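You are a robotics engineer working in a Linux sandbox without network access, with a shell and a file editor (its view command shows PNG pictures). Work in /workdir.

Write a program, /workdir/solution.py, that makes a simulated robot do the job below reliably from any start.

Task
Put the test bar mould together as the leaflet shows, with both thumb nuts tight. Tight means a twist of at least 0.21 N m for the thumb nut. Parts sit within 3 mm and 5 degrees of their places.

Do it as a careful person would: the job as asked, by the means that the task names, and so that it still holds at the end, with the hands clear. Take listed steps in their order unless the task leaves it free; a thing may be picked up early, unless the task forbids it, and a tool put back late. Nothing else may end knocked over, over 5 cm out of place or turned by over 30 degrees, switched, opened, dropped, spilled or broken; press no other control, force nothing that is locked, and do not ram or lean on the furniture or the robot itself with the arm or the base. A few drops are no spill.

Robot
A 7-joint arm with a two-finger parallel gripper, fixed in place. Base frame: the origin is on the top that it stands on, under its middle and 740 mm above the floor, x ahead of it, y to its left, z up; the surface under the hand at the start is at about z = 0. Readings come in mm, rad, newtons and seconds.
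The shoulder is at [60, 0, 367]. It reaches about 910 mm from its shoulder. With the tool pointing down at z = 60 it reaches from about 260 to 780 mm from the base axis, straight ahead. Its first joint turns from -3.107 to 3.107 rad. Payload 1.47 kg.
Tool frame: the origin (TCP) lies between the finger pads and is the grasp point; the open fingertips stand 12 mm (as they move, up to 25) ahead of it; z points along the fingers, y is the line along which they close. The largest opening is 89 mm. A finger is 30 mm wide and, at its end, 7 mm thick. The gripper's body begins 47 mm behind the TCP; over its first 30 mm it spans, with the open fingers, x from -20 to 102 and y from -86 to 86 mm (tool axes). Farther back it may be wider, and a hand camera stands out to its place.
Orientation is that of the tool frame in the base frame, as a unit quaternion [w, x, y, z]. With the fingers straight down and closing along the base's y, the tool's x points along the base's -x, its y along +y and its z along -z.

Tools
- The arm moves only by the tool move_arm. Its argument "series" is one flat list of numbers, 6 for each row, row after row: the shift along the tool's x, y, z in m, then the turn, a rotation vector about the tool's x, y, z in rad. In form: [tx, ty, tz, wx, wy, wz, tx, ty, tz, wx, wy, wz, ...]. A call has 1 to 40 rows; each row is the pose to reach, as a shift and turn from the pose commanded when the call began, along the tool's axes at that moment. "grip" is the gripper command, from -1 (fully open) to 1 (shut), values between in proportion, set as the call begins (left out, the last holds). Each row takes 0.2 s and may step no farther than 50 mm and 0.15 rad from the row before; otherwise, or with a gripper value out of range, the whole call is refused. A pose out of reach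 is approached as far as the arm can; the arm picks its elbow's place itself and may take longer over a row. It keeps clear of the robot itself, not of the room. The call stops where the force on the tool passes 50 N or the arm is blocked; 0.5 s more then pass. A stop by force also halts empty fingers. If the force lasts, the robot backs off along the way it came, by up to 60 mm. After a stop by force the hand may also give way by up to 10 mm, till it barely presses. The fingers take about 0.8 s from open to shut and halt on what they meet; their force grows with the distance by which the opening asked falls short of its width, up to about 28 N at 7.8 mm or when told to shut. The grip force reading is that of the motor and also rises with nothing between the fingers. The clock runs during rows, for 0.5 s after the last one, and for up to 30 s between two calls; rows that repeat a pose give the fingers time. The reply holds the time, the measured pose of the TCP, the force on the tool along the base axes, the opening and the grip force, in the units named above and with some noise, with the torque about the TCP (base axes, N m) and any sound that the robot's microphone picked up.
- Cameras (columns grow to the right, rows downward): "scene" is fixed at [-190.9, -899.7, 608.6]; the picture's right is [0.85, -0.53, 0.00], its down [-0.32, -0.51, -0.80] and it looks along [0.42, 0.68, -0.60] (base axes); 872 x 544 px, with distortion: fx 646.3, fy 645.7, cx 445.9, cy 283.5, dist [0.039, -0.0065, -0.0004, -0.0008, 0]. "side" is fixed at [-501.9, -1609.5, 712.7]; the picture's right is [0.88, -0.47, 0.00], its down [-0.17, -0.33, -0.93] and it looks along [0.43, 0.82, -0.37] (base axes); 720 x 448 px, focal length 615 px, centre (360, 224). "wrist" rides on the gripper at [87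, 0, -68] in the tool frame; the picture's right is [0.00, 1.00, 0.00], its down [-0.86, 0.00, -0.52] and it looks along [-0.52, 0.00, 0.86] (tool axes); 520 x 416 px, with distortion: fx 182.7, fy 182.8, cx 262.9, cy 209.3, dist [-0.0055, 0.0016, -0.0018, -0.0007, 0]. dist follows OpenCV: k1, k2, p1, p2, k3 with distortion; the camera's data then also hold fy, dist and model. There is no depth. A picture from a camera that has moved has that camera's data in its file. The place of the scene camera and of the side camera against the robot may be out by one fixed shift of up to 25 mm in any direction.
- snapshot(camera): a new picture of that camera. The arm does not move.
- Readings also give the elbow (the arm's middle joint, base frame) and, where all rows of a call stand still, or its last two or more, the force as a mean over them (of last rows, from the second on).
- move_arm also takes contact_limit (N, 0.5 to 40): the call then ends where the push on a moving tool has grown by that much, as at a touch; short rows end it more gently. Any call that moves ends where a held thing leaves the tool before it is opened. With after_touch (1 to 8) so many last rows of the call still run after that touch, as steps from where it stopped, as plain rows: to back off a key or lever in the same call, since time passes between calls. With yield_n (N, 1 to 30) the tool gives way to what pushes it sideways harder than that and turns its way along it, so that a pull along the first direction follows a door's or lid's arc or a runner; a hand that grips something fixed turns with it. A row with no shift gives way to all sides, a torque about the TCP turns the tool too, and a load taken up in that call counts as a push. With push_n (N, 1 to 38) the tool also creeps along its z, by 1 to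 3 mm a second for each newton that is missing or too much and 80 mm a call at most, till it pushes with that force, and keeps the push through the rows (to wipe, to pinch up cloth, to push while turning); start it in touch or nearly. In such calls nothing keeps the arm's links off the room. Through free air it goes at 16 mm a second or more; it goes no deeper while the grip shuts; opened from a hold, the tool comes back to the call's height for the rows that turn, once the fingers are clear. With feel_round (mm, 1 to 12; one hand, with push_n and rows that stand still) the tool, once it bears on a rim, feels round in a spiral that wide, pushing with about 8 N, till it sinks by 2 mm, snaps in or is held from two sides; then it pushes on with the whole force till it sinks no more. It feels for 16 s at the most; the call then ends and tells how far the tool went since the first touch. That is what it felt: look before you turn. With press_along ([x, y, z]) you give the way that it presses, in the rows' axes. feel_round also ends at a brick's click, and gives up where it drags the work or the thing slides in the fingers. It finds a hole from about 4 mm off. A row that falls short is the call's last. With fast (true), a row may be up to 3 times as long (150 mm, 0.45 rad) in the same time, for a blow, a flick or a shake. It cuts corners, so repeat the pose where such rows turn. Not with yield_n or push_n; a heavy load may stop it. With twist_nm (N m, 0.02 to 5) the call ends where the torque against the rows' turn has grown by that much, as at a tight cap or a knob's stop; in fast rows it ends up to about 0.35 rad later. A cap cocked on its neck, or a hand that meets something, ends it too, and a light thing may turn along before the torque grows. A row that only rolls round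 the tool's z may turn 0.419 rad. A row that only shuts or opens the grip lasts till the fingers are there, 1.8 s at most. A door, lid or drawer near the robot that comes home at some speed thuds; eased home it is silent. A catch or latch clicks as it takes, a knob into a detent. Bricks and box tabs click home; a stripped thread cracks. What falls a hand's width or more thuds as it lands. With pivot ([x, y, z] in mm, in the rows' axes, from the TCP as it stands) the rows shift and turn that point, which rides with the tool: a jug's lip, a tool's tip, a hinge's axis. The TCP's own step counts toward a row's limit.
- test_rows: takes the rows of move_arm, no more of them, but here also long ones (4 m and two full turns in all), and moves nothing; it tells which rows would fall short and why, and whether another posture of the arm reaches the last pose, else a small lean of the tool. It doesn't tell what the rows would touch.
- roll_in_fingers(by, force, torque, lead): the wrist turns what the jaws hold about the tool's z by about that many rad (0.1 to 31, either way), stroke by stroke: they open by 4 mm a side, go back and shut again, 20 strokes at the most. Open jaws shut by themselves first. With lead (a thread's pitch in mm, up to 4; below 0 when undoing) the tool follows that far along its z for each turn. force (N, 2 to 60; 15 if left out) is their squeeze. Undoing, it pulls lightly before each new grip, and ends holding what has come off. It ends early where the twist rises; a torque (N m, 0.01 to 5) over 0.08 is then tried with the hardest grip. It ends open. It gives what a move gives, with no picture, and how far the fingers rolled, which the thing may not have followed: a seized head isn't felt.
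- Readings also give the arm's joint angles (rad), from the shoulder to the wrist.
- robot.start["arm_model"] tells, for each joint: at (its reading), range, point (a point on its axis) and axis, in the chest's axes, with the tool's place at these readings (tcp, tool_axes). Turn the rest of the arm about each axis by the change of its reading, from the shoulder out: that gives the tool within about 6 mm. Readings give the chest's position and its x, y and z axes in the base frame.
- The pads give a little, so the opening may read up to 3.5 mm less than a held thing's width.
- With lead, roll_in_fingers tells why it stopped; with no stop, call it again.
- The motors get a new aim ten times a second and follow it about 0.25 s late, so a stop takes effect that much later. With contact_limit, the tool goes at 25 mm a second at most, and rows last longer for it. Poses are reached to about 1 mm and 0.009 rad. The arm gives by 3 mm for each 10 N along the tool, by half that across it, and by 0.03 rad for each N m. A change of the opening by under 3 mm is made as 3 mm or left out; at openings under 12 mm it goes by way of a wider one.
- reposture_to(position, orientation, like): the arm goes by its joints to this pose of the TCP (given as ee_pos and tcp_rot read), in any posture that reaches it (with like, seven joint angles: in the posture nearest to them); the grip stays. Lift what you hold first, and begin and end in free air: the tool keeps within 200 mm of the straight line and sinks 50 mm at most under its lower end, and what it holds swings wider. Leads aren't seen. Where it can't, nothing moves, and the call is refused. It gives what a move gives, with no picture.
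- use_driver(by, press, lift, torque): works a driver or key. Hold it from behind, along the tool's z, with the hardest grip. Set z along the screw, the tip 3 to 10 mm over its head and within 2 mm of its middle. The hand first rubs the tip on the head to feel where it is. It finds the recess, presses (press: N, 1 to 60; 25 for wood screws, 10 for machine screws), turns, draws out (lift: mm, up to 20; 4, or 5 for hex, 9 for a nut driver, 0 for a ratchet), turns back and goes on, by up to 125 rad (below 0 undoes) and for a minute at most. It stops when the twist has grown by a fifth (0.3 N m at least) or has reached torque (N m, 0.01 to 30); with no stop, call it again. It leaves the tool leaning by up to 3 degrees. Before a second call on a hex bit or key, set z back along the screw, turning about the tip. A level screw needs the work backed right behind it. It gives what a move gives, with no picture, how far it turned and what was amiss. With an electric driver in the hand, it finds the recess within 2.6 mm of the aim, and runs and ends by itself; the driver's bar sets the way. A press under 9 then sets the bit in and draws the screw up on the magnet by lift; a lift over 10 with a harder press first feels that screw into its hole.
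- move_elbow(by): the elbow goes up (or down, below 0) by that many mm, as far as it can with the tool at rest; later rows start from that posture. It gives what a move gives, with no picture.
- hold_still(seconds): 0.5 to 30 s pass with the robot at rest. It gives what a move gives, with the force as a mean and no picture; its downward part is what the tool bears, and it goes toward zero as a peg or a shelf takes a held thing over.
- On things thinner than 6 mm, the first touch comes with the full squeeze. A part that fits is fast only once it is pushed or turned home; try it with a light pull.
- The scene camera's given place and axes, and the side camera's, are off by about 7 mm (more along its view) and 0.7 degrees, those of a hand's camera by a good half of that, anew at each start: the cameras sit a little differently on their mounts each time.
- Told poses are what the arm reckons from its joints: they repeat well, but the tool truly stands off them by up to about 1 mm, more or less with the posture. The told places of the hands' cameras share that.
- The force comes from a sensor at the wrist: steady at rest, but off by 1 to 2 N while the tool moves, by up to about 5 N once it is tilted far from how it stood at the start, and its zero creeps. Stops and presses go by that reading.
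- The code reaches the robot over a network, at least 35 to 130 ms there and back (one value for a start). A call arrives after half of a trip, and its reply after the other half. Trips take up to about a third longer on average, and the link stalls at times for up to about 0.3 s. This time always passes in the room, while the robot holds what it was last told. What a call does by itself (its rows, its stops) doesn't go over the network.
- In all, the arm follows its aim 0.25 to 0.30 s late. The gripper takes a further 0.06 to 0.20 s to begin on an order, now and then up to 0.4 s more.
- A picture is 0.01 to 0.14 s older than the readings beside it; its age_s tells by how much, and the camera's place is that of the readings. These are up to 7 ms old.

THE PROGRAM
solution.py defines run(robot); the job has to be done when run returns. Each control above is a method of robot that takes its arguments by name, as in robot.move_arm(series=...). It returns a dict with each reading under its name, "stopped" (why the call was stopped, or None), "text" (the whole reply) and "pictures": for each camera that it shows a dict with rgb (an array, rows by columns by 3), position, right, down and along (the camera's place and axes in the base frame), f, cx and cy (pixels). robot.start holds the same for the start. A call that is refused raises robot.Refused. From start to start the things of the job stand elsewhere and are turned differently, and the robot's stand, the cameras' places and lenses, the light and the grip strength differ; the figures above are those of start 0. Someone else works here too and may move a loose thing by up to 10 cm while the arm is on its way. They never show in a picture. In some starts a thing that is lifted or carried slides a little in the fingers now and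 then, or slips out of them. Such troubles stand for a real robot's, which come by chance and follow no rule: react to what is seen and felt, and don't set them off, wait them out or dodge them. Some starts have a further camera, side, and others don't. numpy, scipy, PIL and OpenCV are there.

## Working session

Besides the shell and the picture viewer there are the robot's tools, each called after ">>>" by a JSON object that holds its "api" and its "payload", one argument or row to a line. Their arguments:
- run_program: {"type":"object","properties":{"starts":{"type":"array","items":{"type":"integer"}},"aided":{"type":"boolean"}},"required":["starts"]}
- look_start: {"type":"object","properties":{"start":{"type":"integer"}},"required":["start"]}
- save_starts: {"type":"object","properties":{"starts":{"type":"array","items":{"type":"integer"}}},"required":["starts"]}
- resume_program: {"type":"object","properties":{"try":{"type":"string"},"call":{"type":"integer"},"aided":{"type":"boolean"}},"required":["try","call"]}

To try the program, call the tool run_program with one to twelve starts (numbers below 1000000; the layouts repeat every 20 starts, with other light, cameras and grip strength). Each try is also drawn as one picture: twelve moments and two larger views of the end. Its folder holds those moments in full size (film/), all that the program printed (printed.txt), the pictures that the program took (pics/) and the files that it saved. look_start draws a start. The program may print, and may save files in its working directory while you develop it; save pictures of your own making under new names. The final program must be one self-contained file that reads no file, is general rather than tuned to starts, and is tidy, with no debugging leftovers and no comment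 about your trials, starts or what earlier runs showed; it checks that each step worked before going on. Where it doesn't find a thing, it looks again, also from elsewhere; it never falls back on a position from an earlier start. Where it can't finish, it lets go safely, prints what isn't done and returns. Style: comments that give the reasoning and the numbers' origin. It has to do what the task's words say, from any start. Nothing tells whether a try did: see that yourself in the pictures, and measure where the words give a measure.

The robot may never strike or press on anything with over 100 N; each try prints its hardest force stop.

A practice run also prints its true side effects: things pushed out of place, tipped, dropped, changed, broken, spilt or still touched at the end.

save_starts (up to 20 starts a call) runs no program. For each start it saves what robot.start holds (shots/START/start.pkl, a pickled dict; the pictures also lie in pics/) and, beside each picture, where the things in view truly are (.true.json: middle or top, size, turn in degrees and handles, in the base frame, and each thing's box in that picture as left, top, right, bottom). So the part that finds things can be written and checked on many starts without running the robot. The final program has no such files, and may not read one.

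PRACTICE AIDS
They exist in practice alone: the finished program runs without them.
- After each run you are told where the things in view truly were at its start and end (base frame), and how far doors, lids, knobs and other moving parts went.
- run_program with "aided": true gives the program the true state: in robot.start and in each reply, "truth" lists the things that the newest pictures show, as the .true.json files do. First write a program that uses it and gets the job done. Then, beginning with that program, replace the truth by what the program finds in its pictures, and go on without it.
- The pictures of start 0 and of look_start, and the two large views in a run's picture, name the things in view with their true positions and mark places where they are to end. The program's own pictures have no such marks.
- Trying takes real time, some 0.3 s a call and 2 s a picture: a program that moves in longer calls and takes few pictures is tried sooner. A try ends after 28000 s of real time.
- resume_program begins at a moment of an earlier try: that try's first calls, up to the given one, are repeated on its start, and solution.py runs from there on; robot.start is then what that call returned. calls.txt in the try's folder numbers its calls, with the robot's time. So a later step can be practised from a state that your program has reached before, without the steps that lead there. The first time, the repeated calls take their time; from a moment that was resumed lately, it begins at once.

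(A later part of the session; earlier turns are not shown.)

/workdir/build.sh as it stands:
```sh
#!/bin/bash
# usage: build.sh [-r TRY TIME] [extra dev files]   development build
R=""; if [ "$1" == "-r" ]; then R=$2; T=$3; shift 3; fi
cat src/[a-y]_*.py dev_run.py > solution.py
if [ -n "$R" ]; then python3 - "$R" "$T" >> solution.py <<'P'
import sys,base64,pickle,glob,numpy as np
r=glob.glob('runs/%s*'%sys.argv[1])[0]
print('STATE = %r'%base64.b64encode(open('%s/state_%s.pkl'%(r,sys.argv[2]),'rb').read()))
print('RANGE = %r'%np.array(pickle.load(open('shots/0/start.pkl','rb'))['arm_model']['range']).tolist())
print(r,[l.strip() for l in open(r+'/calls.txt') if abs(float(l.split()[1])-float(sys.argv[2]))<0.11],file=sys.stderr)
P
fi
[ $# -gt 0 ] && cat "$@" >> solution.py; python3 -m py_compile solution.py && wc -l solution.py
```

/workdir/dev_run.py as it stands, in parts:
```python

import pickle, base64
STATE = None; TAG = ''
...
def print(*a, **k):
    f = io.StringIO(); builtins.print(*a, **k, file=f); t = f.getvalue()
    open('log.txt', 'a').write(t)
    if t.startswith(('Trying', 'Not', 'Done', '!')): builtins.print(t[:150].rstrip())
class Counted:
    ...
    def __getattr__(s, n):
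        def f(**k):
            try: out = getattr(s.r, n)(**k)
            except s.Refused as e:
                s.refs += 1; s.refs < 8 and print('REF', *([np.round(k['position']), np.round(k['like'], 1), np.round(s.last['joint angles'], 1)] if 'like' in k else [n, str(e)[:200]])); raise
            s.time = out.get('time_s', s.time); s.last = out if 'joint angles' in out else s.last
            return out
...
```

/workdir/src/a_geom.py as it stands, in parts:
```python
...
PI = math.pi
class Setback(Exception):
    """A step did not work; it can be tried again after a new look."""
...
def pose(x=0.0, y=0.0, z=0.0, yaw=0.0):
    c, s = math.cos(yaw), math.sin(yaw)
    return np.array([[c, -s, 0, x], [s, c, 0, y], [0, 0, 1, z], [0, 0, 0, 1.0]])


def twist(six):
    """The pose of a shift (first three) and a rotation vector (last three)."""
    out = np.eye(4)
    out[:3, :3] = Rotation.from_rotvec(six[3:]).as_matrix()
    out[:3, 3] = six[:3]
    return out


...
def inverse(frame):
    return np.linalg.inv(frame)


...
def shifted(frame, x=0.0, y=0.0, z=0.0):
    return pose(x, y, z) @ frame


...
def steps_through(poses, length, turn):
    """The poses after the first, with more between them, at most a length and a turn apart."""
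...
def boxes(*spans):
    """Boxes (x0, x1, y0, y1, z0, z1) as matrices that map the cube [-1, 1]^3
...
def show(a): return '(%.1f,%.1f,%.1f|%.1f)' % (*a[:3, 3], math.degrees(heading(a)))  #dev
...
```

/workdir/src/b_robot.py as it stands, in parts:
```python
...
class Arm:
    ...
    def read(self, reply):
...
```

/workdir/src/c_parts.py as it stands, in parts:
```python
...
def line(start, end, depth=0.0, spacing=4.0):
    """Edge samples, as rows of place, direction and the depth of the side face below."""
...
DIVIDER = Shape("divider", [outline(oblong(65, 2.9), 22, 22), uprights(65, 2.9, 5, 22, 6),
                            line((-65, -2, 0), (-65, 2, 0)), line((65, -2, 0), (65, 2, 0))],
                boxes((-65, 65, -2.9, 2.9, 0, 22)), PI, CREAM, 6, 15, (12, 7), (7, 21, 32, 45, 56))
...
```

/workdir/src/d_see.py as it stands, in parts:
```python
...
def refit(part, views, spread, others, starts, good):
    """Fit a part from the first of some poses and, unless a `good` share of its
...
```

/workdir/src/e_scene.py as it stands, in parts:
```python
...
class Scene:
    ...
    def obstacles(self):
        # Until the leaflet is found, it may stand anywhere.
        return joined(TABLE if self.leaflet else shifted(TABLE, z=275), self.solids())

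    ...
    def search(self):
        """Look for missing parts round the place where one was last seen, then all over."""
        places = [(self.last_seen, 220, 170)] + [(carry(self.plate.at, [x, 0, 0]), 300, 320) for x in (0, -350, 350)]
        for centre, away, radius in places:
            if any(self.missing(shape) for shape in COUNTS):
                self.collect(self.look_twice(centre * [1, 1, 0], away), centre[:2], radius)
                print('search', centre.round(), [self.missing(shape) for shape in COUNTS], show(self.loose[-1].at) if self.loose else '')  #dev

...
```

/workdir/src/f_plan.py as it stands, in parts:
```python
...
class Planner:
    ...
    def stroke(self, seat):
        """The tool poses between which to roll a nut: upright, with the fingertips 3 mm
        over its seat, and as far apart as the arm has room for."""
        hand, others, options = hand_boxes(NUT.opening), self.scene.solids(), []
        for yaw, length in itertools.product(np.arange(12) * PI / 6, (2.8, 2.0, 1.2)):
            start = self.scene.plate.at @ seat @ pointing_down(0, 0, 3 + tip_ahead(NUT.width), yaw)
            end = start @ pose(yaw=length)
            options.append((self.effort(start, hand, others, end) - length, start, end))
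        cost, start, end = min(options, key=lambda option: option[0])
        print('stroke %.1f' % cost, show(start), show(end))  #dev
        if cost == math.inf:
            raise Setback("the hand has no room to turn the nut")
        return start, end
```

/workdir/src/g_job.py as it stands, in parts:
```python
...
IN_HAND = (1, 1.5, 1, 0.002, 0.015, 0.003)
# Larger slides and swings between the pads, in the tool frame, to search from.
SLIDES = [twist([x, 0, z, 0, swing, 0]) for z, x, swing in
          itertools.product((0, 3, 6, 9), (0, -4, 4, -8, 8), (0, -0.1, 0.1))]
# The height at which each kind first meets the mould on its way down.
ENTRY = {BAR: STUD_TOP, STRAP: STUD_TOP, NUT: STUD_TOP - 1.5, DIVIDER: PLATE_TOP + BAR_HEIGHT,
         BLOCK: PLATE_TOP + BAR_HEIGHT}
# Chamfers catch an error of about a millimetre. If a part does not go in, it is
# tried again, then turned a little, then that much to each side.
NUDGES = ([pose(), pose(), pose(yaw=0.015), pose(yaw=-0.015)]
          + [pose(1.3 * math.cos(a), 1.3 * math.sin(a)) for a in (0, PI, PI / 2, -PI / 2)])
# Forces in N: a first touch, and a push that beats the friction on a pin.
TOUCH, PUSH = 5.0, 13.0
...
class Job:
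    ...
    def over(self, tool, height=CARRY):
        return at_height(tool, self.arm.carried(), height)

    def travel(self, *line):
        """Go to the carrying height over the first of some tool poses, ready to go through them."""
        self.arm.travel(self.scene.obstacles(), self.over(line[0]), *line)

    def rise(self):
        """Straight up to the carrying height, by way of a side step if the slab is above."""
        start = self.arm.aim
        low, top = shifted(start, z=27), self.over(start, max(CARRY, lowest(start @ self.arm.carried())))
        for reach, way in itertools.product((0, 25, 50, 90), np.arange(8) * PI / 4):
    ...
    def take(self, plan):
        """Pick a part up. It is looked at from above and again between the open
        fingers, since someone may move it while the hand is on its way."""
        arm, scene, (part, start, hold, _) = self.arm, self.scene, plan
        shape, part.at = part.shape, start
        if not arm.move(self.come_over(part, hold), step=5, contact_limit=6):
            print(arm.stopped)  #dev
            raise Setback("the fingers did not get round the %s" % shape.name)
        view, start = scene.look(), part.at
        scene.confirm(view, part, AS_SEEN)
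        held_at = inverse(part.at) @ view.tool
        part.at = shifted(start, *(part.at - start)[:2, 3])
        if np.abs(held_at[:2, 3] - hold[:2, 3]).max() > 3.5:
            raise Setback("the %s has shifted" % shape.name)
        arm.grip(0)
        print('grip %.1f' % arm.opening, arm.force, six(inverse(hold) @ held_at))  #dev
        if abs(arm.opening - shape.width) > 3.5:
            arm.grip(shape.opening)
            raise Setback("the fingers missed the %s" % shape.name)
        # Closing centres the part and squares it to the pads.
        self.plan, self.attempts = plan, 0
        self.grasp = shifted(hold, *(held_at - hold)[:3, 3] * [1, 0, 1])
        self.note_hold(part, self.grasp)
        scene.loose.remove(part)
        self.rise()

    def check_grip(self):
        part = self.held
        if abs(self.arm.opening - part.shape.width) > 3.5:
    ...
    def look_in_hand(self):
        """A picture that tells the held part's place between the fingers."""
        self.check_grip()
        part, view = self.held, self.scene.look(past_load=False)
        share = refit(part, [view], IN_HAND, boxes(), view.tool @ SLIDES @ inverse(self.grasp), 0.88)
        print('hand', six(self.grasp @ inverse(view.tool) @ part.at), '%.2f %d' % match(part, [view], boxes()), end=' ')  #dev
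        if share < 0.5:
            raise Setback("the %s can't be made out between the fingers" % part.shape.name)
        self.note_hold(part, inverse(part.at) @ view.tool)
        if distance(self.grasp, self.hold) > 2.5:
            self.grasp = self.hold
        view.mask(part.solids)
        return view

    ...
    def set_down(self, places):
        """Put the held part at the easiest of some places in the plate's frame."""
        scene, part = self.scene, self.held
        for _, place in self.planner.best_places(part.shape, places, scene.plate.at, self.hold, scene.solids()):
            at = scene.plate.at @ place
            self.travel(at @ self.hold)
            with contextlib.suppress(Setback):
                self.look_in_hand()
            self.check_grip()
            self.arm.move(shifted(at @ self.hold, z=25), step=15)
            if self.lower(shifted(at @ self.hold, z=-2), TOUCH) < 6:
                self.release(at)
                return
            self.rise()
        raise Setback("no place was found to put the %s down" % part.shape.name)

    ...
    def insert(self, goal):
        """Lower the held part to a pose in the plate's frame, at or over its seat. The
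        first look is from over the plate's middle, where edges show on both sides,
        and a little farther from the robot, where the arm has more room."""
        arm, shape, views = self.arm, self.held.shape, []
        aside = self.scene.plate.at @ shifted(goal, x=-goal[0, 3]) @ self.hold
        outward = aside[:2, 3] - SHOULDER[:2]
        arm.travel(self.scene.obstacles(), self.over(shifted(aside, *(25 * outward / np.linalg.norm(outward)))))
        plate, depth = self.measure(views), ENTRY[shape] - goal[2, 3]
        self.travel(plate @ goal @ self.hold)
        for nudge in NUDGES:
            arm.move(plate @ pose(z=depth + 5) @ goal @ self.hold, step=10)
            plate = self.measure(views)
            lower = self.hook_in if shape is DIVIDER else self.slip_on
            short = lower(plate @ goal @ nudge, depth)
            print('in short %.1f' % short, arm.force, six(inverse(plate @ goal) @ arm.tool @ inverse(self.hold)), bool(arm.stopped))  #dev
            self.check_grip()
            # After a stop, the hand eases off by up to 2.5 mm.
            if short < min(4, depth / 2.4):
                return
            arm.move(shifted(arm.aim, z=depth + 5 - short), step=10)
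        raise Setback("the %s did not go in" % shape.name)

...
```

```bash
cd /workdir; ls runs | tail -20; grep -n "" runs/027_start14/log.txt | tail -60 | cut -c1-230
```

```text
019_start13
019_start7
019_start8
020_start7
021_start13
022_start0
023_start17
023_start5
023_start7
023_start8
024_start8
025_start14
025_start4
025_start5
025_start7
026_start5
027_start1
027_start14
027_start4
027_start7
208:joints [-1.11  0.28  1.52  2.82  2.38 -0.41  0.6 ]
209:Trying again: no clear way to [240.  27. 109.]
210:== setback @693.0 5
211:stroke 1.3 (240.5,26.9,77.8|-150.0) (240.5,26.9,77.8|49.6)
212:REF [240.  27. 109.] [-1.2  0.9  1.6  2.9  1.8 -0.9  1.2] [-1.1  0.8  1.5  2.6  2.  -0.9  0.9]
213:SHUN [-1.1  0.3  1.5  2.8  2.4 -0.4  0.6] : the arm would meet the robot's body; short by 0.0 mm and 2.705 rad; another posture of the arm rea
214:REF [240.  27. 109.] [-1.2  0.9  1.6  2.9  1.8 -0.9  1.2] [-1.1  0.8  1.5  2.6  2.  -0.9  0.9]
215:SHUN [-1.1  0.3  1.5  2.8  2.4 -0.4  0.6] : the arm would meet the robot's body; short by 0.0 mm and 2.705 rad; another posture of the arm rea
216:REF [240.  27. 109.] [-1.2  0.9  1.6  2.9  1.8 -0.9  1.2] [-1.1  0.9  1.5  2.6  2.  -0.9  0.9]
217:SHUN [-1.1  0.3  1.5  2.8  2.4 -0.4  0.6] : the arm would meet the robot's body; short by 0.0 mm and 2.705 rad; another posture of the arm rea
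218:REF [240.  27. 109.] [-1.2  0.9  1.6  2.9  1.8 -0.9  1.2] [-1.1  0.8  1.5  2.6  2.  -0.9  0.9]
219:SHUN [-1.1  0.3  1.5  2.8  2.4 -0.4  0.6] : the arm would meet the robot's body; short by 0.0 mm and 2.705 rad; another posture of the arm rea
220:REF [240.  27. 109.] [-1.2  0.9  1.6  2.9  1.8 -0.9  1.2] [-1.1  0.8  1.5  2.6  2.  -0.9  0.9]
221:SHUN [-1.1  0.3  1.5  2.8  2.4 -0.4  0.6] : the arm would meet the robot's body; short by 0.0 mm and 2.705 rad; another posture of the arm rea
222:joints [-1.1   0.28  1.51  2.82  2.37 -0.41  0.61]
223:Trying again: no clear way to [240.  27. 109.]
224:== setback @713.0 5
225:stroke 1.3 (240.5,26.9,77.8|-150.0) (240.5,26.9,77.8|49.6)
226:REF [240.  27. 109.] [-1.2  0.9  1.6  2.9  1.8 -0.9  1.2] [-1.1  0.8  1.5  2.6  2.  -0.9  0.9]
227:SHUN [-1.1  0.3  1.5  2.8  2.4 -0.4  0.6] : the arm would meet the robot's body; short by 0.0 mm and 2.705 rad; another posture of the arm rea
228:REF [240.  27. 109.] [-1.2  0.9  1.6  2.9  1.8 -0.9  1.2] [-1.1  0.9  1.5  2.6  2.  -0.9  0.9]
229:SHUN [-1.1  0.3  1.5  2.8  2.4 -0.4  0.6] : the arm would meet the robot's body; short by 0.0 mm and 2.705 rad; another posture of the arm rea
230:REF [240.  27. 109.] [-1.2  0.9  1.6  2.9  1.8 -0.9  1.2] [-1.1  0.9  1.5  2.6  2.  -0.9  0.9]
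231:SHUN [-1.1  0.3  1.5  2.8  2.4 -0.4  0.6] : the arm would meet the robot's body; short by 0.0 mm and 2.705 rad; another posture of the arm rea
232:REF [240.  27. 109.] [-1.2  0.9  1.6  2.9  1.8 -0.9  1.2] [-1.1  0.9  1.5  2.6  2.  -0.9  0.9]
233:SHUN [-1.1  0.3  1.5  2.8  2.4 -0.4  0.6] : the arm would meet the robot's body; short by 0.0 mm and 2.705 rad; another posture of the arm rea
234:REF [240.  27. 109.] [-1.2  0.9  1.6  2.9  1.8 -0.9  1.2] [-1.1  0.9  1.5  2.6  2.  -0.9  0.9]
235:SHUN [-1.1  0.3  1.5  2.8  2.4 -0.4  0.6] : the arm would meet the robot's body; short by 0.0 mm and 2.705 rad; another posture of the arm rea
236:joints [-1.09  0.28  1.51  2.82  2.37 -0.41  0.61]
237:Trying again: no clear way to [240.  27. 109.]
238:== setback @733.6 5
239:stroke 1.3 (240.5,26.9,77.8|-150.0) (240.5,26.9,77.8|49.6)
240:REF [240.  27. 109.] [-1.2  0.9  1.6  2.9  1.8 -0.9  1.2] [-1.1  0.8  1.5  2.6  2.  -0.9  0.9]
241:SHUN [-1.1  0.3  1.5  2.8  2.4 -0.4  0.6] : the arm would meet the robot's body; short by 0.0 mm and 2.705 rad; another posture of the arm rea
242:REF [240.  27. 109.] [-1.2  0.9  1.6  2.9  1.8 -0.9  1.2] [-1.1  0.9  1.5  2.6  2.  -0.9  0.9]
243:SHUN [-1.1  0.3  1.5  2.8  2.4 -0.4  0.6] : the arm would meet the robot's body; short by 0.0 mm and 2.705 rad; another posture of the arm rea
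244:REF [240.  27. 109.] [-1.2  0.9  1.6  2.9  1.8 -0.9  1.2] [-1.1  0.8  1.5  2.6  2.  -0.9  0.9]
245:SHUN [-1.1  0.3  1.5  2.8  2.4 -0.4  0.6] : the arm would meet the robot's body; short by 0.0 mm and 2.705 rad; another posture of the arm rea
246:REF [240.  27. 109.] [-1.2  0.9  1.6  2.9  1.8 -0.9  1.2] [-1.1  0.9  1.5  2.6  2.  -0.9  0.9]
247:SHUN [-1.1  0.3  1.5  2.8  2.4 -0.4  0.6] : the arm would meet the robot's body; short by 0.0 mm and 2.705 rad; another posture of the arm rea
248:REF [240.  27. 109.] [-1.2  0.9  1.6  2.9  1.8 -0.9  1.2] [-1.1  0.8  1.5  2.6  2.  -0.9  0.9]
249:SHUN [-1.1  0.3  1.5  2.8  2.4 -0.4  0.6] : the arm would meet the robot's body; short by 0.0 mm and 2.705 rad; another posture of the arm rea
250:joints [-1.1   0.28  1.52  2.83  2.37 -0.41  0.61]
251:Trying again: no clear way to [240.  27. 109.]
252:== setback @754.0 5
253:stroke 1.3 (240.5,26.9,77.8|-150.0) (240.5,26.9,77.8|49.6)
254:REF [240.  27. 109.] [-1.2  0.9  1.6  2.9  1.8 -0.9  1.2] [-1.1  0.8  1.5  2.6  2.  -0.9  0.9]
255:SHUN [-1.1  0.3  1.5  2.8  2.4 -0.4  0.6] : the arm would meet the robot's body; short by 0.0 mm and 2.705 rad; another posture of the arm rea
256:REF [240.  27. 109.] [-1.2  0.9  1.6  2.9  1.8 -0.9  1.2] [-1.1  0.8  1.5  2.6  2.  -0.9  0.9]
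257:SHUN [-1.1  0.3  1.5  2.8  2.4 -0.4  0.6] : the arm would meet the robot's body; short by 0.0 mm and 2.705 rad; another posture of the arm rea
258:REF [240.  27. 109.] [-1.2  0.9  1.6  2.9  1.8 -0.9  1.2] [-1.1  0.8  1.5  2.6  2.  -0.9  0.9]
259:SHUN [-1.1  0.3  1.5  2.8  2.4 -0.4  0.6] : the arm would meet the robot's body; short by 0.0 mm and 2.705 rad; another posture of the arm rea
260:REF [240.  27. 109.] [-1.2  0.9  1.6  2.9  1.8 -0.9  1.2] [-1.1  0.8  1.5  2.6  2.  -0.9  0.9]
261:SHUN [-1.1  0.3  1.5  2.8  2.4 -0.4  0.6] : the arm would meet the robot's body; short by 0.0 mm and 2.705 rad; another posture of the arm rea
262:REF [240.  27. 109.] [-1.2  0.9  1.6  2.9  1.8 -0.9  1.2] [-1.1  0.8  1.5  2.6  2.  -0.9  0.9]
263:SHUN [-1.1  0.3  1.5  2.8  2.4 -0.4  0.6] : the arm would meet the robot's body; short by 0.0 mm and 2.705 rad; another posture of the arm rea
264:joints [-1.11  0.28  1.52  2.83  2.37 -0.41  0.62]
265:Trying again: no clear way to [240.  27. 109.]
266:== setback @774.3 5
267:Not done: gave up after ten attempts
```

```bash
cd /workdir; cut -c1-200 runs/027_start4/log.txt | head -220
```

```text
pins [-81.  -63.5]
mount [2.16 0.86 -1.42|-0.004 0.002 -0.004] plate (240.4,-149.7,0.0|-90.1) [0, 1, 0, 0, 0]
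== end bar @53.9 
search [ 240. -150.    0.] [0, 1, 0, 0, 0] (331.8,-560.4,0.0|0.0)
search [ 240. -150.    0.] [0, 0, 0, 0, 0] (370.0,-373.3,11.5|95.2)
plan 0.7 (313.3,6.6,-0.0|-10.8) [1.68 0.00 -30.38|0.000 -0.150 0.000] (77.0,0.0,18.0|90.0) 0
confirm 1.00 151 [-0.16 -0.71 0.00|0.000 0.000 -0.001] 3
confirm 0.94 147 [0.21 -0.11 1.58|-0.001 0.001 0.000] 3
grip 33.9 [ 0.  -0.2  0. ] [0.34 0.66 1.17|0.001 0.000 0.000]
hand [0.03 -0.69 -0.13|-0.000 0.002 -0.002] 0.91 115 plate [-1.04 -0.75 -0.30|0.004 0.001 0.003] 0.92 134
hand [-0.11 -0.73 -0.28|-0.000 0.003 -0.001] 0.90 116 plate [-1.05 -0.80 -0.36|0.004 0.002 0.001] 0.99 108
down 23.4 in short 1.7 [ 2.2 -0.4  4.4] [0.62 -0.40 1.69|0.002 0.002 -0.001] False
plate [-0.94 -0.35 -0.52|0.002 0.002 0.001] 0.96 157
sits end bar [0.84 -0.39 1.50|-0.000 0.002 0.001] 0.99
== end bar @123.4 
plan 4.5 (241.9,94.5,0.0|14.6) [-9.68 0.00 -30.38|0.000 0.150 0.000] (-77.0,0.0,18.0|-90.0) 0
confirm 0.91 151 [-2.27 -1.58 0.00|0.000 0.000 0.000] 2
confirm 0.99 148 [1.06 -0.50 1.93|-0.002 0.004 -0.001] 2
grip 33.9 [-0.2  0.4  0.4] [-1.01 0.25 1.50|0.000 0.003 -0.002]
REF [333.  48. 123.] [ 1.  -0.1 -0.5  2.9  1.9 -0.1 -1. ] [ 1.4 -0.1 -0.6  2.9  2.6 -0.2 -2.1]
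REF [334.  47. 126.] [ 0.8 -0.1 -0.3  2.9  2.  -0.1 -1. ] [ 1.4 -0.1 -0.6  2.9  2.6 -0.2 -2.1]
REF [340.  52. 124.] [ 1.2 -0.1 -0.7  2.9  1.9 -0.1 -0.9] [ 1.4 -0.1 -0.6  2.9  2.6 -0.2 -2.1]
REF [324.  65. 125.] [ 1.  -0.1 -0.5  2.9  2.  -0.1 -1.1] [ 1.4 -0.1 -0.6  2.9  2.6 -0.2 -2.1]
hand [-0.04 -0.61 0.08|-0.000 0.006 -0.003] 0.95 116 plate [-0.55 -0.02 0.30|0.003 -0.004 -0.000] 0.95 207
hand [-0.03 -0.62 -0.02|-0.000 0.006 -0.003] 0.95 116 plate [-0.57 -0.09 0.50|0.003 -0.007 -0.001] 0.96 176
down 2.1 in short 2.1 [-0.2  0.1 -2.4] [-0.03 0.25 2.08|-0.002 0.001 0.001] True
plate [-0.52 0.21 0.31|0.002 -0.006 -0.003] 0.94 237
sits end bar [-0.01 0.52 1.84|-0.001 -0.000 0.001] 0.94
== divider @169.4 4
plan 1.4 (273.6,-381.7,11.5|-84.8) [-1.04 0.00 -43.00|0.000 -0.300 0.000] (0.0,-52.0,18.0|0.0) 0
confirm 1.00 76 [-0.29 -0.38 0.00|-0.000 0.000 0.000] 9
confirm 0.97 76 [0.16 0.16 0.71|0.001 0.002 -0.002] 9
grip 6.1 [-0.1 -0.1  0.6] [0.42 -0.58 0.39|-0.000 0.002 -0.004]
hand [-0.45 -0.97 -0.43|0.000 0.010 -0.001] 0.97 36 plate [0.23 -0.34 0.51|0.005 -0.002 -0.004] 0.89 310
hand [-0.45 -0.95 -0.38|0.000 0.009 -0.002] 1.00 36 plate [0.21 -0.43 0.61|0.002 -0.001 -0.002] 0.80 249
end 1 along 1.9 True level False in short -0.6 [0.3 1.6 0.7] [1.57 0.01 -0.61|0.001 0.003 0.001] True
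plate [0.25 -0.45 0.36|0.001 0.004 0.006] 0.82 283
sits divider [0.52 0.08 -0.37|-0.000 -0.001 -0.009] 1.00
== divider @205.9 
plan 2.7 (305.6,-378.7,11.5|-84.8) [-6.48 0.00 -41.64|0.000 -0.150 0.000] (0.0,-26.0,18.0|0.0) 0
confirm 1.00 76 [-0.50 -0.49 0.00|0.000 0.000 -0.001] 7
confirm 0.97 77 [0.09 -0.44 1.13|-0.000 0.001 0.003] 7
grip 6.1 [ 0.1 -0.3  0.7] [-0.06 -0.31 1.11|0.006 0.000 -0.001]
! dropped divider [ 233. -166.   85.] 0.0
Trying again: the divider has left the fingers
== setback @225.4 
search [ 233. -166.   85.] [0, 0, 0, 0, 0] (305.4,-377.9,11.5|95.0)
plan 2.7 (305.4,-377.9,11.5|-85.0) [-6.48 0.00 -41.64|0.000 -0.150 0.000] (0.0,-26.0,18.0|0.0) 0
confirm 1.00 76 [-0.78 -0.83 0.00|-0.000 0.000 0.001] 7
confirm 0.97 77 [0.05 0.01 1.26|0.000 0.001 -0.000] 7
grip 6.1 [ 0.1 -0.1  0.5] [0.59 0.17 1.85|0.001 -0.003 0.000]
hand [-7.71 -1.34 1.69|-0.000 0.026 -0.002] 0.94 32 plate [0.33 -0.61 0.46|0.007 -0.001 0.002] 0.84 305
hand [0.25 0.24 -0.18|-0.000 0.002 -0.002] 0.88 32 plate [0.26 -0.76 0.44|0.008 -0.001 0.003] 0.79 226
low end caught in short 22.5 [0.3 0.1 0.9] [-2.76 -0.16 29.64|-0.002 0.109 0.004] True
hand [7.38 0.34 -1.65|0.000 -0.017 -0.002] 0.93 36 plate [0.28 -0.73 0.41|0.007 -0.001 0.002] 0.76 232
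end 1 along 1.9 True level False in short 0.1 [-0.6  1.1  2. ] [1.30 0.00 0.09|-0.001 0.008 -0.002] True
plate [0.61 -0.40 0.79|-0.001 0.008 0.001] 0.87 305
sits divider [0.35 0.87 0.48|-0.000 0.004 -0.004] 0.99
== divider @278.0 
plan 2.3 (370.0,-373.3,11.5|-84.8) [-6.48 0.00 -41.64|0.000 -0.150 0.000] (0.0,0.0,18.0|0.0) 0
confirm 1.00 76 [-0.97 -1.33 0.00|-0.000 0.000 -0.003] 5
confirm 1.00 77 [0.34 -0.17 0.96|-0.000 0.001 0.004] 5
grip 6.1 [0.5 0.  0.3] [0.29 -0.18 1.17|-0.000 -0.004 0.006]
hand [0.17 -0.81 -0.28|-0.000 0.003 -0.002] 0.97 38 plate [0.74 -0.28 0.68|-0.003 0.005 0.000] 0.93 257
hand [0.22 -0.82 -0.19|0.000 0.002 -0.002] 1.00 38 plate [0.56 -0.33 0.76|-0.003 0.007 0.000] 0.69 286
end 1 along 0.9 True level False in short 0.0 [-0.4  0.3  0.9] [0.61 0.27 0.03|-0.001 0.000 -0.001] True
plate [0.54 -0.31 0.57|-0.003 0.009 0.001] 0.84 312
sits divider [0.44 0.28 -0.39|-0.000 -0.001 -0.000] 1.00
== divider @314.0 
plan 2.1 (337.5,-375.9,11.5|-84.8) [0.52 0.00 -41.64|0.000 -0.150 0.000] (0.0,26.0,18.0|0.0) 0
confirm 1.00 76 [-0.48 -0.70 0.00|-0.000 0.000 -0.002] 5
confirm 1.00 76 [-0.15 -0.20 0.71|-0.000 0.001 -0.000] 5
grip 6.1 [0.1 0.3 0.4] [0.48 0.16 0.77|-0.001 0.003 -0.001]
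Trying again: stopped on the way: the held thing left the tool; the commanded pose is now the measured one
== setback @330.4 
! dropped divider [ 335. -376.   85.] 0.0
search [ 335. -376.   85.] [0, 0, 0, 0, 0] (337.6,-376.3,11.5|95.0)
plan 2.1 (401.3,-370.2,11.5|-84.8) [0.52 0.00 -41.64|0.000 -0.150 0.000] (0.0,26.0,18.0|0.0) 0
confirm 1.00 76 [-0.56 -0.81 0.00|-0.000 -0.000 -0.001] 2
confirm 0.99 77 [-0.11 -0.12 0.95|-0.000 0.001 -0.003] 2
grip 6.1 [-0.3  0.   0.5] [0.02 0.21 1.34|-0.002 -0.001 -0.001]
hand [-0.24 -1.01 -0.26|0.000 0.005 -0.000] 0.96 34 plate [1.09 0.07 1.07|-0.000 0.002 0.002] 0.94 268
hand [-0.22 -0.99 -0.23|0.000 0.005 -0.001] 1.00 34 plate [0.45 -0.35 0.47|-0.002 0.008 0.001] 0.89 246
end -1 along 2.5 False level False in short -0.5 [-1.8 -1.8  4.4] [-1.76 -0.10 -0.47|0.001 -0.003 0.003] False
plate [0.42 -0.50 0.59|-0.003 0.008 -0.000] 0.91 299
sits divider [0.67 0.67 0.36|-0.000 0.005 0.002] 1.00
== divider @375.0 
plan 1.9 (337.6,-376.3,11.5|95.0) [0.00 0.00 -39.67|0.000 0.000 0.000] (0.0,52.0,18.0|180.0) 0
confirm 0.99 78 [0.27 -0.22 0.00|0.000 0.000 -0.003] 4
confirm 1.00 76 [-0.03 0.01 0.76|0.000 0.000 0.001] 4
grip 6.1 [0.  0.  0.3] [0.21 -0.57 0.95|-0.002 0.004 0.001]
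hand [-0.39 -0.58 0.32|-0.000 0.010 -0.002] 0.91 35 plate [-0.56 0.93 0.87|-0.004 -0.009 0.002] 0.94 303
hand [-0.55 -0.40 0.06|-0.000 0.012 -0.003] 0.97 36 plate [-0.54 0.71 0.74|-0.005 -0.009 0.003] 0.88 270
end 1 along 1.1 True level False in short 0.1 [ 0.  -0.6  3.1] [0.78 0.26 0.07|-0.000 -0.002 -0.001] True
plate [-0.30 0.42 1.11|-0.002 -0.008 0.001] 0.88 301
sits divider [-0.61 -0.10 -0.60|0.000 0.004 0.002] 1.00
== stop block @413.0 
plan 0.8 (153.1,-511.6,-0.0|-61.6) [1.37 0.00 -55.96|0.000 -0.150 0.000] (40.0,-39.0,18.0|0.0) 0
confirm 1.00 50 [-0.60 0.49 0.00|-0.000 0.000 -0.017] 5
confirm 1.00 50 [0.27 0.08 0.76|0.001 -0.000 -0.001] 5
grip 18.2 [-0.2  0.1  0.8] [0.34 -0.07 0.41|-0.001 -0.002 -0.000]
hand [0.45 -0.76 -0.92|0.000 -0.004 -0.000] 1.00 32 plate [0.86 -0.00 0.96|-0.002 0.002 0.001] 0.87 239
hand [0.43 -0.63 -0.92|0.000 -0.004 0.000] 1.00 32 plate [0.65 -0.18 1.06|-0.003 0.005 0.002] 0.78 261
down 1.2 in short 1.2 [ 0.1 -0.2  1.1] [0.28 -0.10 1.15|0.001 -0.008 0.005] True
plate [0.37 -0.20 1.04|-0.004 0.006 0.003] 0.81 278
sits stop block [0.26 -0.17 0.88|0.001 0.002 0.002] 0.67
== stop block @438.4 
plan 1.8 (222.2,-522.4,0.0|-100.7) [1.45 0.00 -57.32|0.000 -0.300 0.000] (15.0,-13.0,18.0|0.0) 0
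confirm 1.00 50 [-0.60 -0.03 0.00|0.000 0.000 0.022] 4
confirm 1.00 50 [-0.55 -0.23 0.56|0.001 -0.000 0.003] 4
grip 18.2 [0.  0.2 0.8] [1.35 0.47 0.70|0.001 -0.003 0.002]
hand [-0.09 -0.53 -0.31|0.000 -0.009 -0.000] 0.97 32 plate [0.75 -0.22 0.87|-0.004 0.005 0.002] 0.89 314
hand [-0.07 -0.49 -0.25|0.000 -0.008 0.000] 1.00 32 plate [0.86 -0.20 0.88|-0.003 0.005 0.002] 0.87 287
down -0.2 in short -0.2 [-0.2  0.4  1.1] [-0.60 -0.06 -0.25|0.002 -0.004 -0.001] True
plate [0.83 0.03 0.77|-0.001 0.006 0.002] 0.86 297
sits stop block [0.03 0.33 0.37|0.000 0.008 -0.003] 0.92
== stop block @463.3 
plan 1.7 (203.8,-447.9,0.0|-104.4) [1.45 0.00 -57.32|0.000 -0.300 0.000] (-10.0,13.0,18.0|0.0) 0
confirm 1.00 50 [-0.64 -0.37 0.00|0.000 0.000 0.009] 3
confirm 0.99 50 [0.31 0.14 0.62|0.000 -0.000 -0.003] 3
grip 18.2 [-0.2  0.3  0.2] [-0.28 -0.14 0.83|-0.001 -0.003 -0.003]
hand [0.21 -0.72 -0.01|0.000 -0.020 -0.000] 1.00 32 plate [0.75 -0.26 0.42|-0.004 0.004 0.002] 0.93 315
hand [0.12 -0.65 -0.04|0.000 -0.019 -0.000] 1.00 32 plate [0.73 -0.45 0.47|-0.003 0.005 0.002] 0.85 212
down 0.5 in short 0.5 [-0.3  0.3  0.9] [0.52 0.19 0.52|-0.001 -0.003 -0.003] True
plate [1.07 -0.20 0.76|-0.002 0.002 0.002] 0.89 239
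sits stop block [0.44 0.08 0.38|-0.001 0.005 -0.009] 0.88
== clamp strap @486.7 
plan 2.4 (215.8,175.7,0.0|1.2) [-6.87 0.00 -28.08|0.000 -0.150 0.000] (77.0,0.0,40.0|90.0) 0
confirm 1.00 124 [-0.53 -1.07 0.00|0.000 0.000 -0.002] 2
confirm 1.00 132 [0.39 -0.71 1.41|-0.001 0.000 0.001] 2
grip 33.9 [-0.1 -0.1  0.2] [-0.85 -0.50 1.53|-0.001 0.001 -0.004]
! dropped clamp strap [ 259. -166.   85.] 0.0
Trying again: the clamp strap has left the fingers
== setback @503.0 
search [ 259. -166.   85.] [0, 0, 0, 1, 0] (331.8,-560.4,0.0|0.0)
search [ 240. -150.    0.] [0, 0, 0, 0, 0] (242.1,173.8,0.0|2.5)
plan 2.4 (242.1,173.8,0.0|2.5) [1.13 0.00 -28.08|0.000 -0.150 0.000] (77.0,0.0,40.0|90.0) 0
confirm 1.00 124 [-1.15 -0.10 0.00|0.000 0.000 -0.002] 2
confirm 1.00 132 [-0.10 -0.20 1.10|-0.000 0.002 0.001] 2
grip 33.9 [0.2 0.6 0.8] [-0.11 -0.56 1.32|0.001 -0.002 -0.002]
hand [0.24 -0.62 -0.03|0.000 -0.004 -0.003] 1.00 105 plate [0.10 1.41 1.81|0.002 0.003 0.001] 0.94 280
hand [0.22 -0.61 -0.07|0.000 -0.004 -0.003] 1.00 105 plate [0.07 1.15 1.58|-0.001 0.003 0.000] 0.84 171
down -0.3 in short -0.3 [0.2 0.4 0.6] [-0.01 -0.45 -0.27|0.002 0.000 -0.001] True
plate [-1.22 0.55 0.24|0.001 0.007 -0.007] 0.91 215
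sits clamp strap [1.37 -1.55 1.05|0.001 0.005 0.006] 1.00
== clamp strap @555.8 
plan 6.0 (125.3,261.2,-0.0|-13.6) [56.13 0.00 -28.08|0.000 -0.150 0.000] (-77.0,0.0,40.0|90.0) 0
confirm 1.00 132 [-0.06 -1.09 0.00|0.000 0.000 -0.002] 1
confirm 1.00 132 [-0.01 -0.42 1.06|0.000 0.000 -0.000] 1
grip 33.9 [-0.6 -0.2  2.5] [-0.01 -0.52 1.05|0.002 -0.000 -0.003]
hand [0.07 -0.38 0.05|-0.000 0.000 -0.002] 1.00 104 plate [0.16 1.00 1.85|-0.003 0.007 -0.002] 0.85 199
hand [0.10 -0.36 0.26|0.000 0.003 -0.002] 1.00 104 plate [0.34 0.62 1.87|0.000 0.006 0.003] 0.88 233
down 11.0 in short -1.1 [-0.4  0.2  1.8] [0.43 -0.24 -0.94|-0.001 0.002 -0.005] False
plate [1.38 -0.36 0.62|0.000 0.004 0.001] 0.83 237
sits clamp strap [-0.77 -0.97 -0.24|0.000 -0.005 -0.004] 1.00
== thumb nut @589.2 
plan 2.1 (331.8,-560.4,0.0|150.0) [0.00 0.00 -30.82|0.000 0.000 0.000] (77.0,0.0,56.0|60.0) 0
confirm 0.95 39 [-0.21 -1.19 -0.00|0.000 -0.000 0.000] 1
confirm 0.00 39 [0.00 -0.00 -0.00|-0.000 0.000 -0.000] 1
lost thumb nut (332.6,-559.4,0.0|150.0) 0.00 39
Trying again: a part is no longer where it was
== setback @603.0 
search [ 333. -559.    0.] [0, 0, 0, 0, 0] (374.4,-636.1,0.0|0.1)
plan 2.1 (43.1,-527.1,-0.0|53.4) [0.00 0.00 -30.82|0.000 0.000 0.000] (77.0,0.0,56.0|60.0) 0
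confirm 1.00 39 [1.19 -0.78 0.00|0.000 0.000 -0.000] 1
confirm 0.97 39 [-0.62 -0.16 0.12|-0.000 0.000 -0.000] 1
grip 28.2 [0.  0.4 1.1] [1.60 0.10 0.28|0.001 0.002 0.002]
hand [-0.09 -0.60 0.02|-0.000 0.002 -0.000] 1.00 31 plate [0.66 0.24 1.05|-0.001 0.004 0.000] 0.85 251
hand [-0.02 -0.45 0.10|-0.000 0.004 -0.000] 1.00 31 plate [0.72 0.70 1.37|-0.003 0.002 0.001] 0.90 250
down 7.4 feel -2.3 : it sank and bears again, or is h in short -2.3 [-0.1  0.3  0.8] [-0.82 0.49 -2.26|0.001 0.003 -0.003] True
plate [-0.05 0.76 0.80|-0.005 0.006 0.001] 0.89 249
sits thumb nut [-0.27 -0.94 0.79|0.000 -0.001 -0.000] 1.00
== tighten @640.6 
stroke -1.8 (240.2,-226.7,77.8|29.9) (240.2,-226.7,77.8|-130.5)
plate [0.45 1.05 1.20|-0.004 -0.002 0.001] 0.97 233
grip 27.5 [-1.4  2.5  1.5] 0.02 roll 2.8 (239.6,-227.0,78.9|-130.7) [-2.4  0.8  0.1] 0.05 None 0.05
grip 26.9 [-2.   2.5  0.5] 0.00 roll 5.6 (239.7,-226.7,78.4|-130.8) [0.3 3.2 0.6] 0.03 None 0.03
grip 27.5 [-1.7  2.6  1.1] 0.00 roll 8.4 (239.5,-227.0,78.2|-130.7) [-1.9  1.8  0.5] 0.00 None 0.00
grip 26.9 [-1.1  2.4  1.6] -0.03 roll 11.2 (239.7,-227.1,78.7|-130.7) [-2.6  1.7  0.3] 0.02 None 0.02
grip 27.5 [-1.3  2.7  1.8] 0.01 roll 14.0 (239.6,-227.3,78.5|-130.7) [-2.3  1.7  0.5] -0.01 None -0.01
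grip 26.9 [-1.5  2.5  0.7] -0.02 roll 16.8 (239.6,-226.6,78.5|-130.5) [-0.1  3.   0.4] 0.00 None 0.00
grip 27.5 [-1.6  2.4  1.7] -0.01 roll 19.6 (239.4,-227.0,78.4|-130.6) [-2.3  2.1  0.4] 0.01 None 0.01
grip 26.9 [-1.8  2.8  1.1] -0.01 roll 22.4 (239.6,-226.8,78.3|-130.8) [0.6 3.5 0.2] 0.01 None 0.01
grip 28.2 [-1.2  2.   0.8] 0.01 roll 25.2 (239.4,-227.1,78.6|-130.5) [-2.4  0.7  0.6] 0.03 None 0.03
grip 25.9 [-1.8  2.3  0.5] -0.02 roll 28.0 (239.7,-226.8,78.2|-131.0) [-2.5  1.2  0.6] 0.02 None 0.02
grip 27.5 [-0.8  2.8  3. ] 0.04 roll 30.8 (239.2,-227.4,78.7|-130.7) [-2.1  1.9  0.4] -0.02 None -0.02
grip 26.9 [-1.8  2.6  0.2] -0.02 roll 33.6 (239.9,-226.8,78.1|-130.6) [0.1 3.  0.1] 0.03 None 0.03
grip 28.2 [-1.7  3.6  1.7] 0.00 roll 36.4 (239.4,-227.0,77.9|-130.5) [-2.8  1.6  0.5] 0.02 None 0.02
grip 26.9 [-1.7  2.8  2.2] -0.02 roll 39.0 (239.7,-227.1,78.9|-118.0) [-0.5  1.1  0.4] -0.17 stopped in row 33: the torque grew by the amount asked; the commanded pose is now the measured one 0.32
== thumb nut @754.1 
plan 2.8 (374.4,-636.1,0.0|90.1) [3.12 0.00 -34.14|0.000 -0.300 0.000] (-77.0,0.0,56.0|90.0) 0
confirm 0.96 40 [0.50 0.13 0.00|-0.000 0.000 0.000] 1
confirm 0.96 41 [-1.38 0.13 -0.05|0.000 -0.000 0.000] 1
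grip 28.2 [-0.6  0.1  0.7] [0.89 0.32 -0.06|-0.000 0.001 0.002]
hand [0.16 -0.59 -0.16|0.000 0.006 0.000] 1.00 31 plate [0.36 0.70 1.09|-0.001 0.002 -0.004] 0.80 277
hand [0.22 -0.61 0.01|0.000 0.012 0.000] 1.00 31 plate [0.57 -0.17 1.16|0.002 0.004 -0.000] 0.84 238
down -0.7 in short -0.7 [-0.7  2.8  1.7] [-0.25 0.29 -0.65|0.002 0.004 0.005] True
plate [1.01 0.46 0.67|-0.003 -0.002 -0.005] 0.87 292
sits thumb nut [-0.44 -0.73 0.13|0.001 0.001 0.000] 1.00
== tighten @783.8 
stroke 1.3 (240.6,-72.7,77.8|119.9) (240.6,-72.7,77.8|-40.5)
plate [-0.41 -1.10 1.04|-0.004 -0.002 -0.002] 0.90 275
grip 27.2 [-2.3 -1.4  2.3] -0.01 roll 2.8 (238.4,-71.2,78.7|-40.9) [-4.1  3.1  3.2] -0.02 None -0.02
grip 27.5 [-2.1 -1.2  1.2] -0.01 roll 5.6 (238.8,-71.3,78.3|-40.9) [-5.   2.   1.5] 0.00 None 0.00
grip 26.9 [-2.  -1.   0.3] -0.03 roll 8.4 (238.6,-71.1,78.4|-40.9) [-4.1  2.1  2.1] 0.01 None 0.01
grip 27.5 [-2.3 -1.4  1.4] -0.01 roll 11.2 (238.5,-71.0,78.2|-40.2) [-2.6  2.2  2.5] 0.00 None 0.00
grip 26.9 [-2.  -1.3  1.9] -0.01 roll 14.0 (238.2,-70.8,78.6|-40.6) [-3.2  1.7  2.4] 0.03 None 0.03
grip 27.5 [-0.7 -1.   1.3] 0.00 roll 16.8 (238.5,-71.3,78.7|-40.7) [-3.8  2.   2.7] 0.01 None 0.01
grip 26.9 [-1.6 -0.8  0.7] -0.02 roll 19.6 (238.6,-71.0,78.3|-40.7) [-3.4  1.   0.5] 0.00 None 0.00
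grip 27.5 [-1.2 -1.4  1.2] 0.00 roll 22.4 (238.6,-71.4,78.7|-41.0) [-4.2  1.4  1.1] 0.02 None 0.02
grip 26.9 [-2.  -1.1  0.9] -0.01 roll 25.2 (238.7,-71.5,78.2|-40.7) [-4.3  1.6  0. ] 0.00 None 0.00
grip 27.5 [-2.  -1.6  0.6] -0.03 roll 28.0 (238.5,-71.2,78.0|-40.9) [-3.6  1.9  0.3] 0.03 None 0.03
grip 26.9 [-1.1 -1.4  0.9] -0.04 roll 30.8 (238.6,-71.1,78.3|-41.0) [-3.9  0.5  0.4] -0.06 None -0.06
grip 28.2 [-0.8 -1.3  2.6] -0.04 roll 33.6 (238.7,-71.3,78.3|-41.1) [-3.7  1.1  0.6] -0.03 None -0.03
grip 26.9 [-1.9 -1.8  1.4] -0.04 roll 36.4 (238.4,-71.0,78.1|-40.4) [-3.8  0.4  0.4] -0.06 None -0.06
grip 28.2 [-1.9 -1.4  0.9] -0.02 roll 39.2 (239.1,-71.5,77.7|-40.3) [-2.2 -0.8 -3.4] -0.02 None -0.02
grip 28.2 [-1.7 -1.6  1.8] 0.19 roll 39.9 (239.4,-72.2,77.7|83.8) [-2.   0.1  3.9] -0.28 stopped in row 9: the torque grew by the amount asked; the commanded pose is now the measured one 0.34
Done.
```

```bash
cd /workdir; cp -r src bak/src_027; python3 - <<'P'
import re
def sub(f,a,b):
    s=open(f).read(); assert s.count(a)==1,(f,a,s.count(a)); open(f,'w').write(s.replace(a,b))
sub('src/f_plan.py','''        cost, start, end = min(options, key=lambda option: option[0])
        print('stroke %.1f' % cost, show(start), show(end))  #dev
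        if cost == math.inf:
            raise Setback("the hand has no room to turn the nut")
        return start, end''','''        for cost, start, end in sorted(options, key=lambda option: option[0]):
            # Near its column, the robot wants more room for the camera at some headings.
            if cost < math.inf and all(map(self.arm.allows, [start, *steps_through([start, end], 1, 0.35)])):
                print('stroke %.1f' % cost, show(start), show(end))  #dev
                return start, end
        raise Setback("the hand has no room to turn the nut")''')
g='src/g_job.py'
sub(g,'''# Larger slides and swings between the pads, in the tool frame, to search from.
SLIDES = [twist([x, 0, z, 0, swing, 0]) for z, x, swing in
          itertools.product((0, 3, 6, 9), (0, -4, 4, -8, 8), (0, -0.1, 0.1))]
''','''# Larger slides (down) and swings (about the line between the pads) to search from.
SLIDES = list(itertools.product((0, 3, 6, 9), (0, -0.1, 0.1, -0.2, 0.2)))
''')
sub(g,'''# Chamfers catch an error of about a millimetre. If a part does not go in, it is
# tried again, then turned a little, then that much to each side.
NUDGES = ([pose(), pose(), pose(yaw=0.015), pose(yaw=-0.015)]
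          + [pose(1.3 * math.cos(a), 1.3 * math.sin(a)) for a in (0, PI, PI / 2, -PI / 2)])
''','''# Chamfers catch an error of about a millimetre. If a part does not go in, it is
# tried again and turned a little; on a second visit, moved that much to each side.
NUDGES = ([pose(), pose(), pose(yaw=0.015), pose(yaw=-0.015)],
          [pose(), pose(1.3), pose(-1.3), pose(0, 1.3), pose(0, -1.3)])
''')
sub(g,'''        self.arm.travel(self.scene.obstacles(), self.over(line[0]), *line)
''','''        try:
            self.arm.travel(self.scene.obstacles(), self.over(line[0]), *line)
        except Setback:
            self.planner.shunned.append(line[0])
            raise
''')
sub(g,'''        scene.loose.remove(part)
        self.rise()

    def check_grip''','''        scene.loose.remove(part)
        self.rise()
        self.check_grip()

    def check_grip''')
sub(g,'''        share = refit(part, [view], IN_HAND, boxes(), view.tool @ SLIDES @ inverse(self.grasp), 0.88)
''','''        starts = [shifted(view.tool @ twist([0, 0, 0, 0, swing, 0]) @ inverse(self.grasp), z=-slide)
                  for slide, swing in SLIDES]
        # A divider shows so few edges that a wrong pose may match a little better by chance.
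        share = refit(part, [view], IN_HAND, boxes(), starts, 0.6 if part.shape is DIVIDER else 0.88)
''')
sub(g,'''z=-2), TOUCH) < 6:''','''z=-2), TOUCH) < 12:''')
sub(g,'''        for nudge in NUDGES:
''','''        for index, nudge in enumerate(NUDGES[self.attempts > 1]):
''')
sub(g,'''            # After a stop, the hand eases off by up to 2.5 mm.
            if short < min(4, depth / 2.4):''','''            # After a stop, the hand eases off by up to 2.5 mm. A part that keeps ending
            # a little higher may hang lower than it seems; the look afterwards will tell.
            if short < min(4 + 3 * index, depth / 2.4):''')
sub('dev_run.py','''            s.time = out.get('time_s', s.time);''','''            if 'left the tool' in str(out.get('stopped')) or n != 'test_rows' and re.search('thud|click|crack|sound|heard', out.get('text', '')): print('! slip?', n, out['time_s'], np.round(s.last['ee_pos']), np.round(out['ee_pos']), out['finger_gap'], re.findall('.{0,20}(?:thud|click|crack|sound|heard).{0,30}', out['text']))
            s.time = out.get('time_s', s.time);''')
sub('dev_run.py','import pickle, base64','import pickle, base64, re')
P
./build.sh; grep -n -B3 -A3 "left" runs/027_start4/calls.txt | cut -c1-200 | head -40
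```

```text
1707 solution.py
```

```bash
cd /workdir; awk '$2>214 && $2<227' runs/027_start4/calls.txt | cut -c1-200; cat runs/027_start4/printed.txt | head -30; ls runs/027_start4; du -sh runs; df -h . | tail -1
```

```text
135 215.3 s test_rows
136 215.4 s test_rows
137 217.3 s reposture_to
138 217.4 s test_rows
139 217.5 s snapshot
140 219.1 s move_arm
141 220.7 s move_arm
142 220.8 s snapshot
143 222.2 s move_arm
144 223.6 s move_arm
145 225.4 s reposture_to
146 226.3 s move_arm
! dropped divider [ 233. -166.   85.] 0.0
Trying again: the divider has left the fingers
Trying again: stopped on the way: the held thing left the tool; the commanded pose is now the measured one
! dropped divider [ 335. -376.   85.] 0.0
! dropped clamp strap [ 259. -166.   85.] 0.0
Trying again: the clamp strap has left the fingers
Trying again: a part is no longer where it was
Done.
calls.txt
film
film.png
log.txt
pics
printed.txt
solution.py
state_123.4.pkl
state_169.4.pkl
state_205.9.pkl
state_225.4.pkl
state_278.0.pkl
state_314.0.pkl
state_330.4.pkl
state_375.0.pkl
state_413.0.pkl
state_438.4.pkl
state_463.3.pkl
state_486.7.pkl
state_503.0.pkl
state_53.9.pkl
state_555.8.pkl
state_589.2.pkl
state_603.0.pkl
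state_640.6.pkl
state_754.1.pkl
state_783.8.pkl
760M	runs
/dev/vda        252G  2.4G   79G   3% /
```

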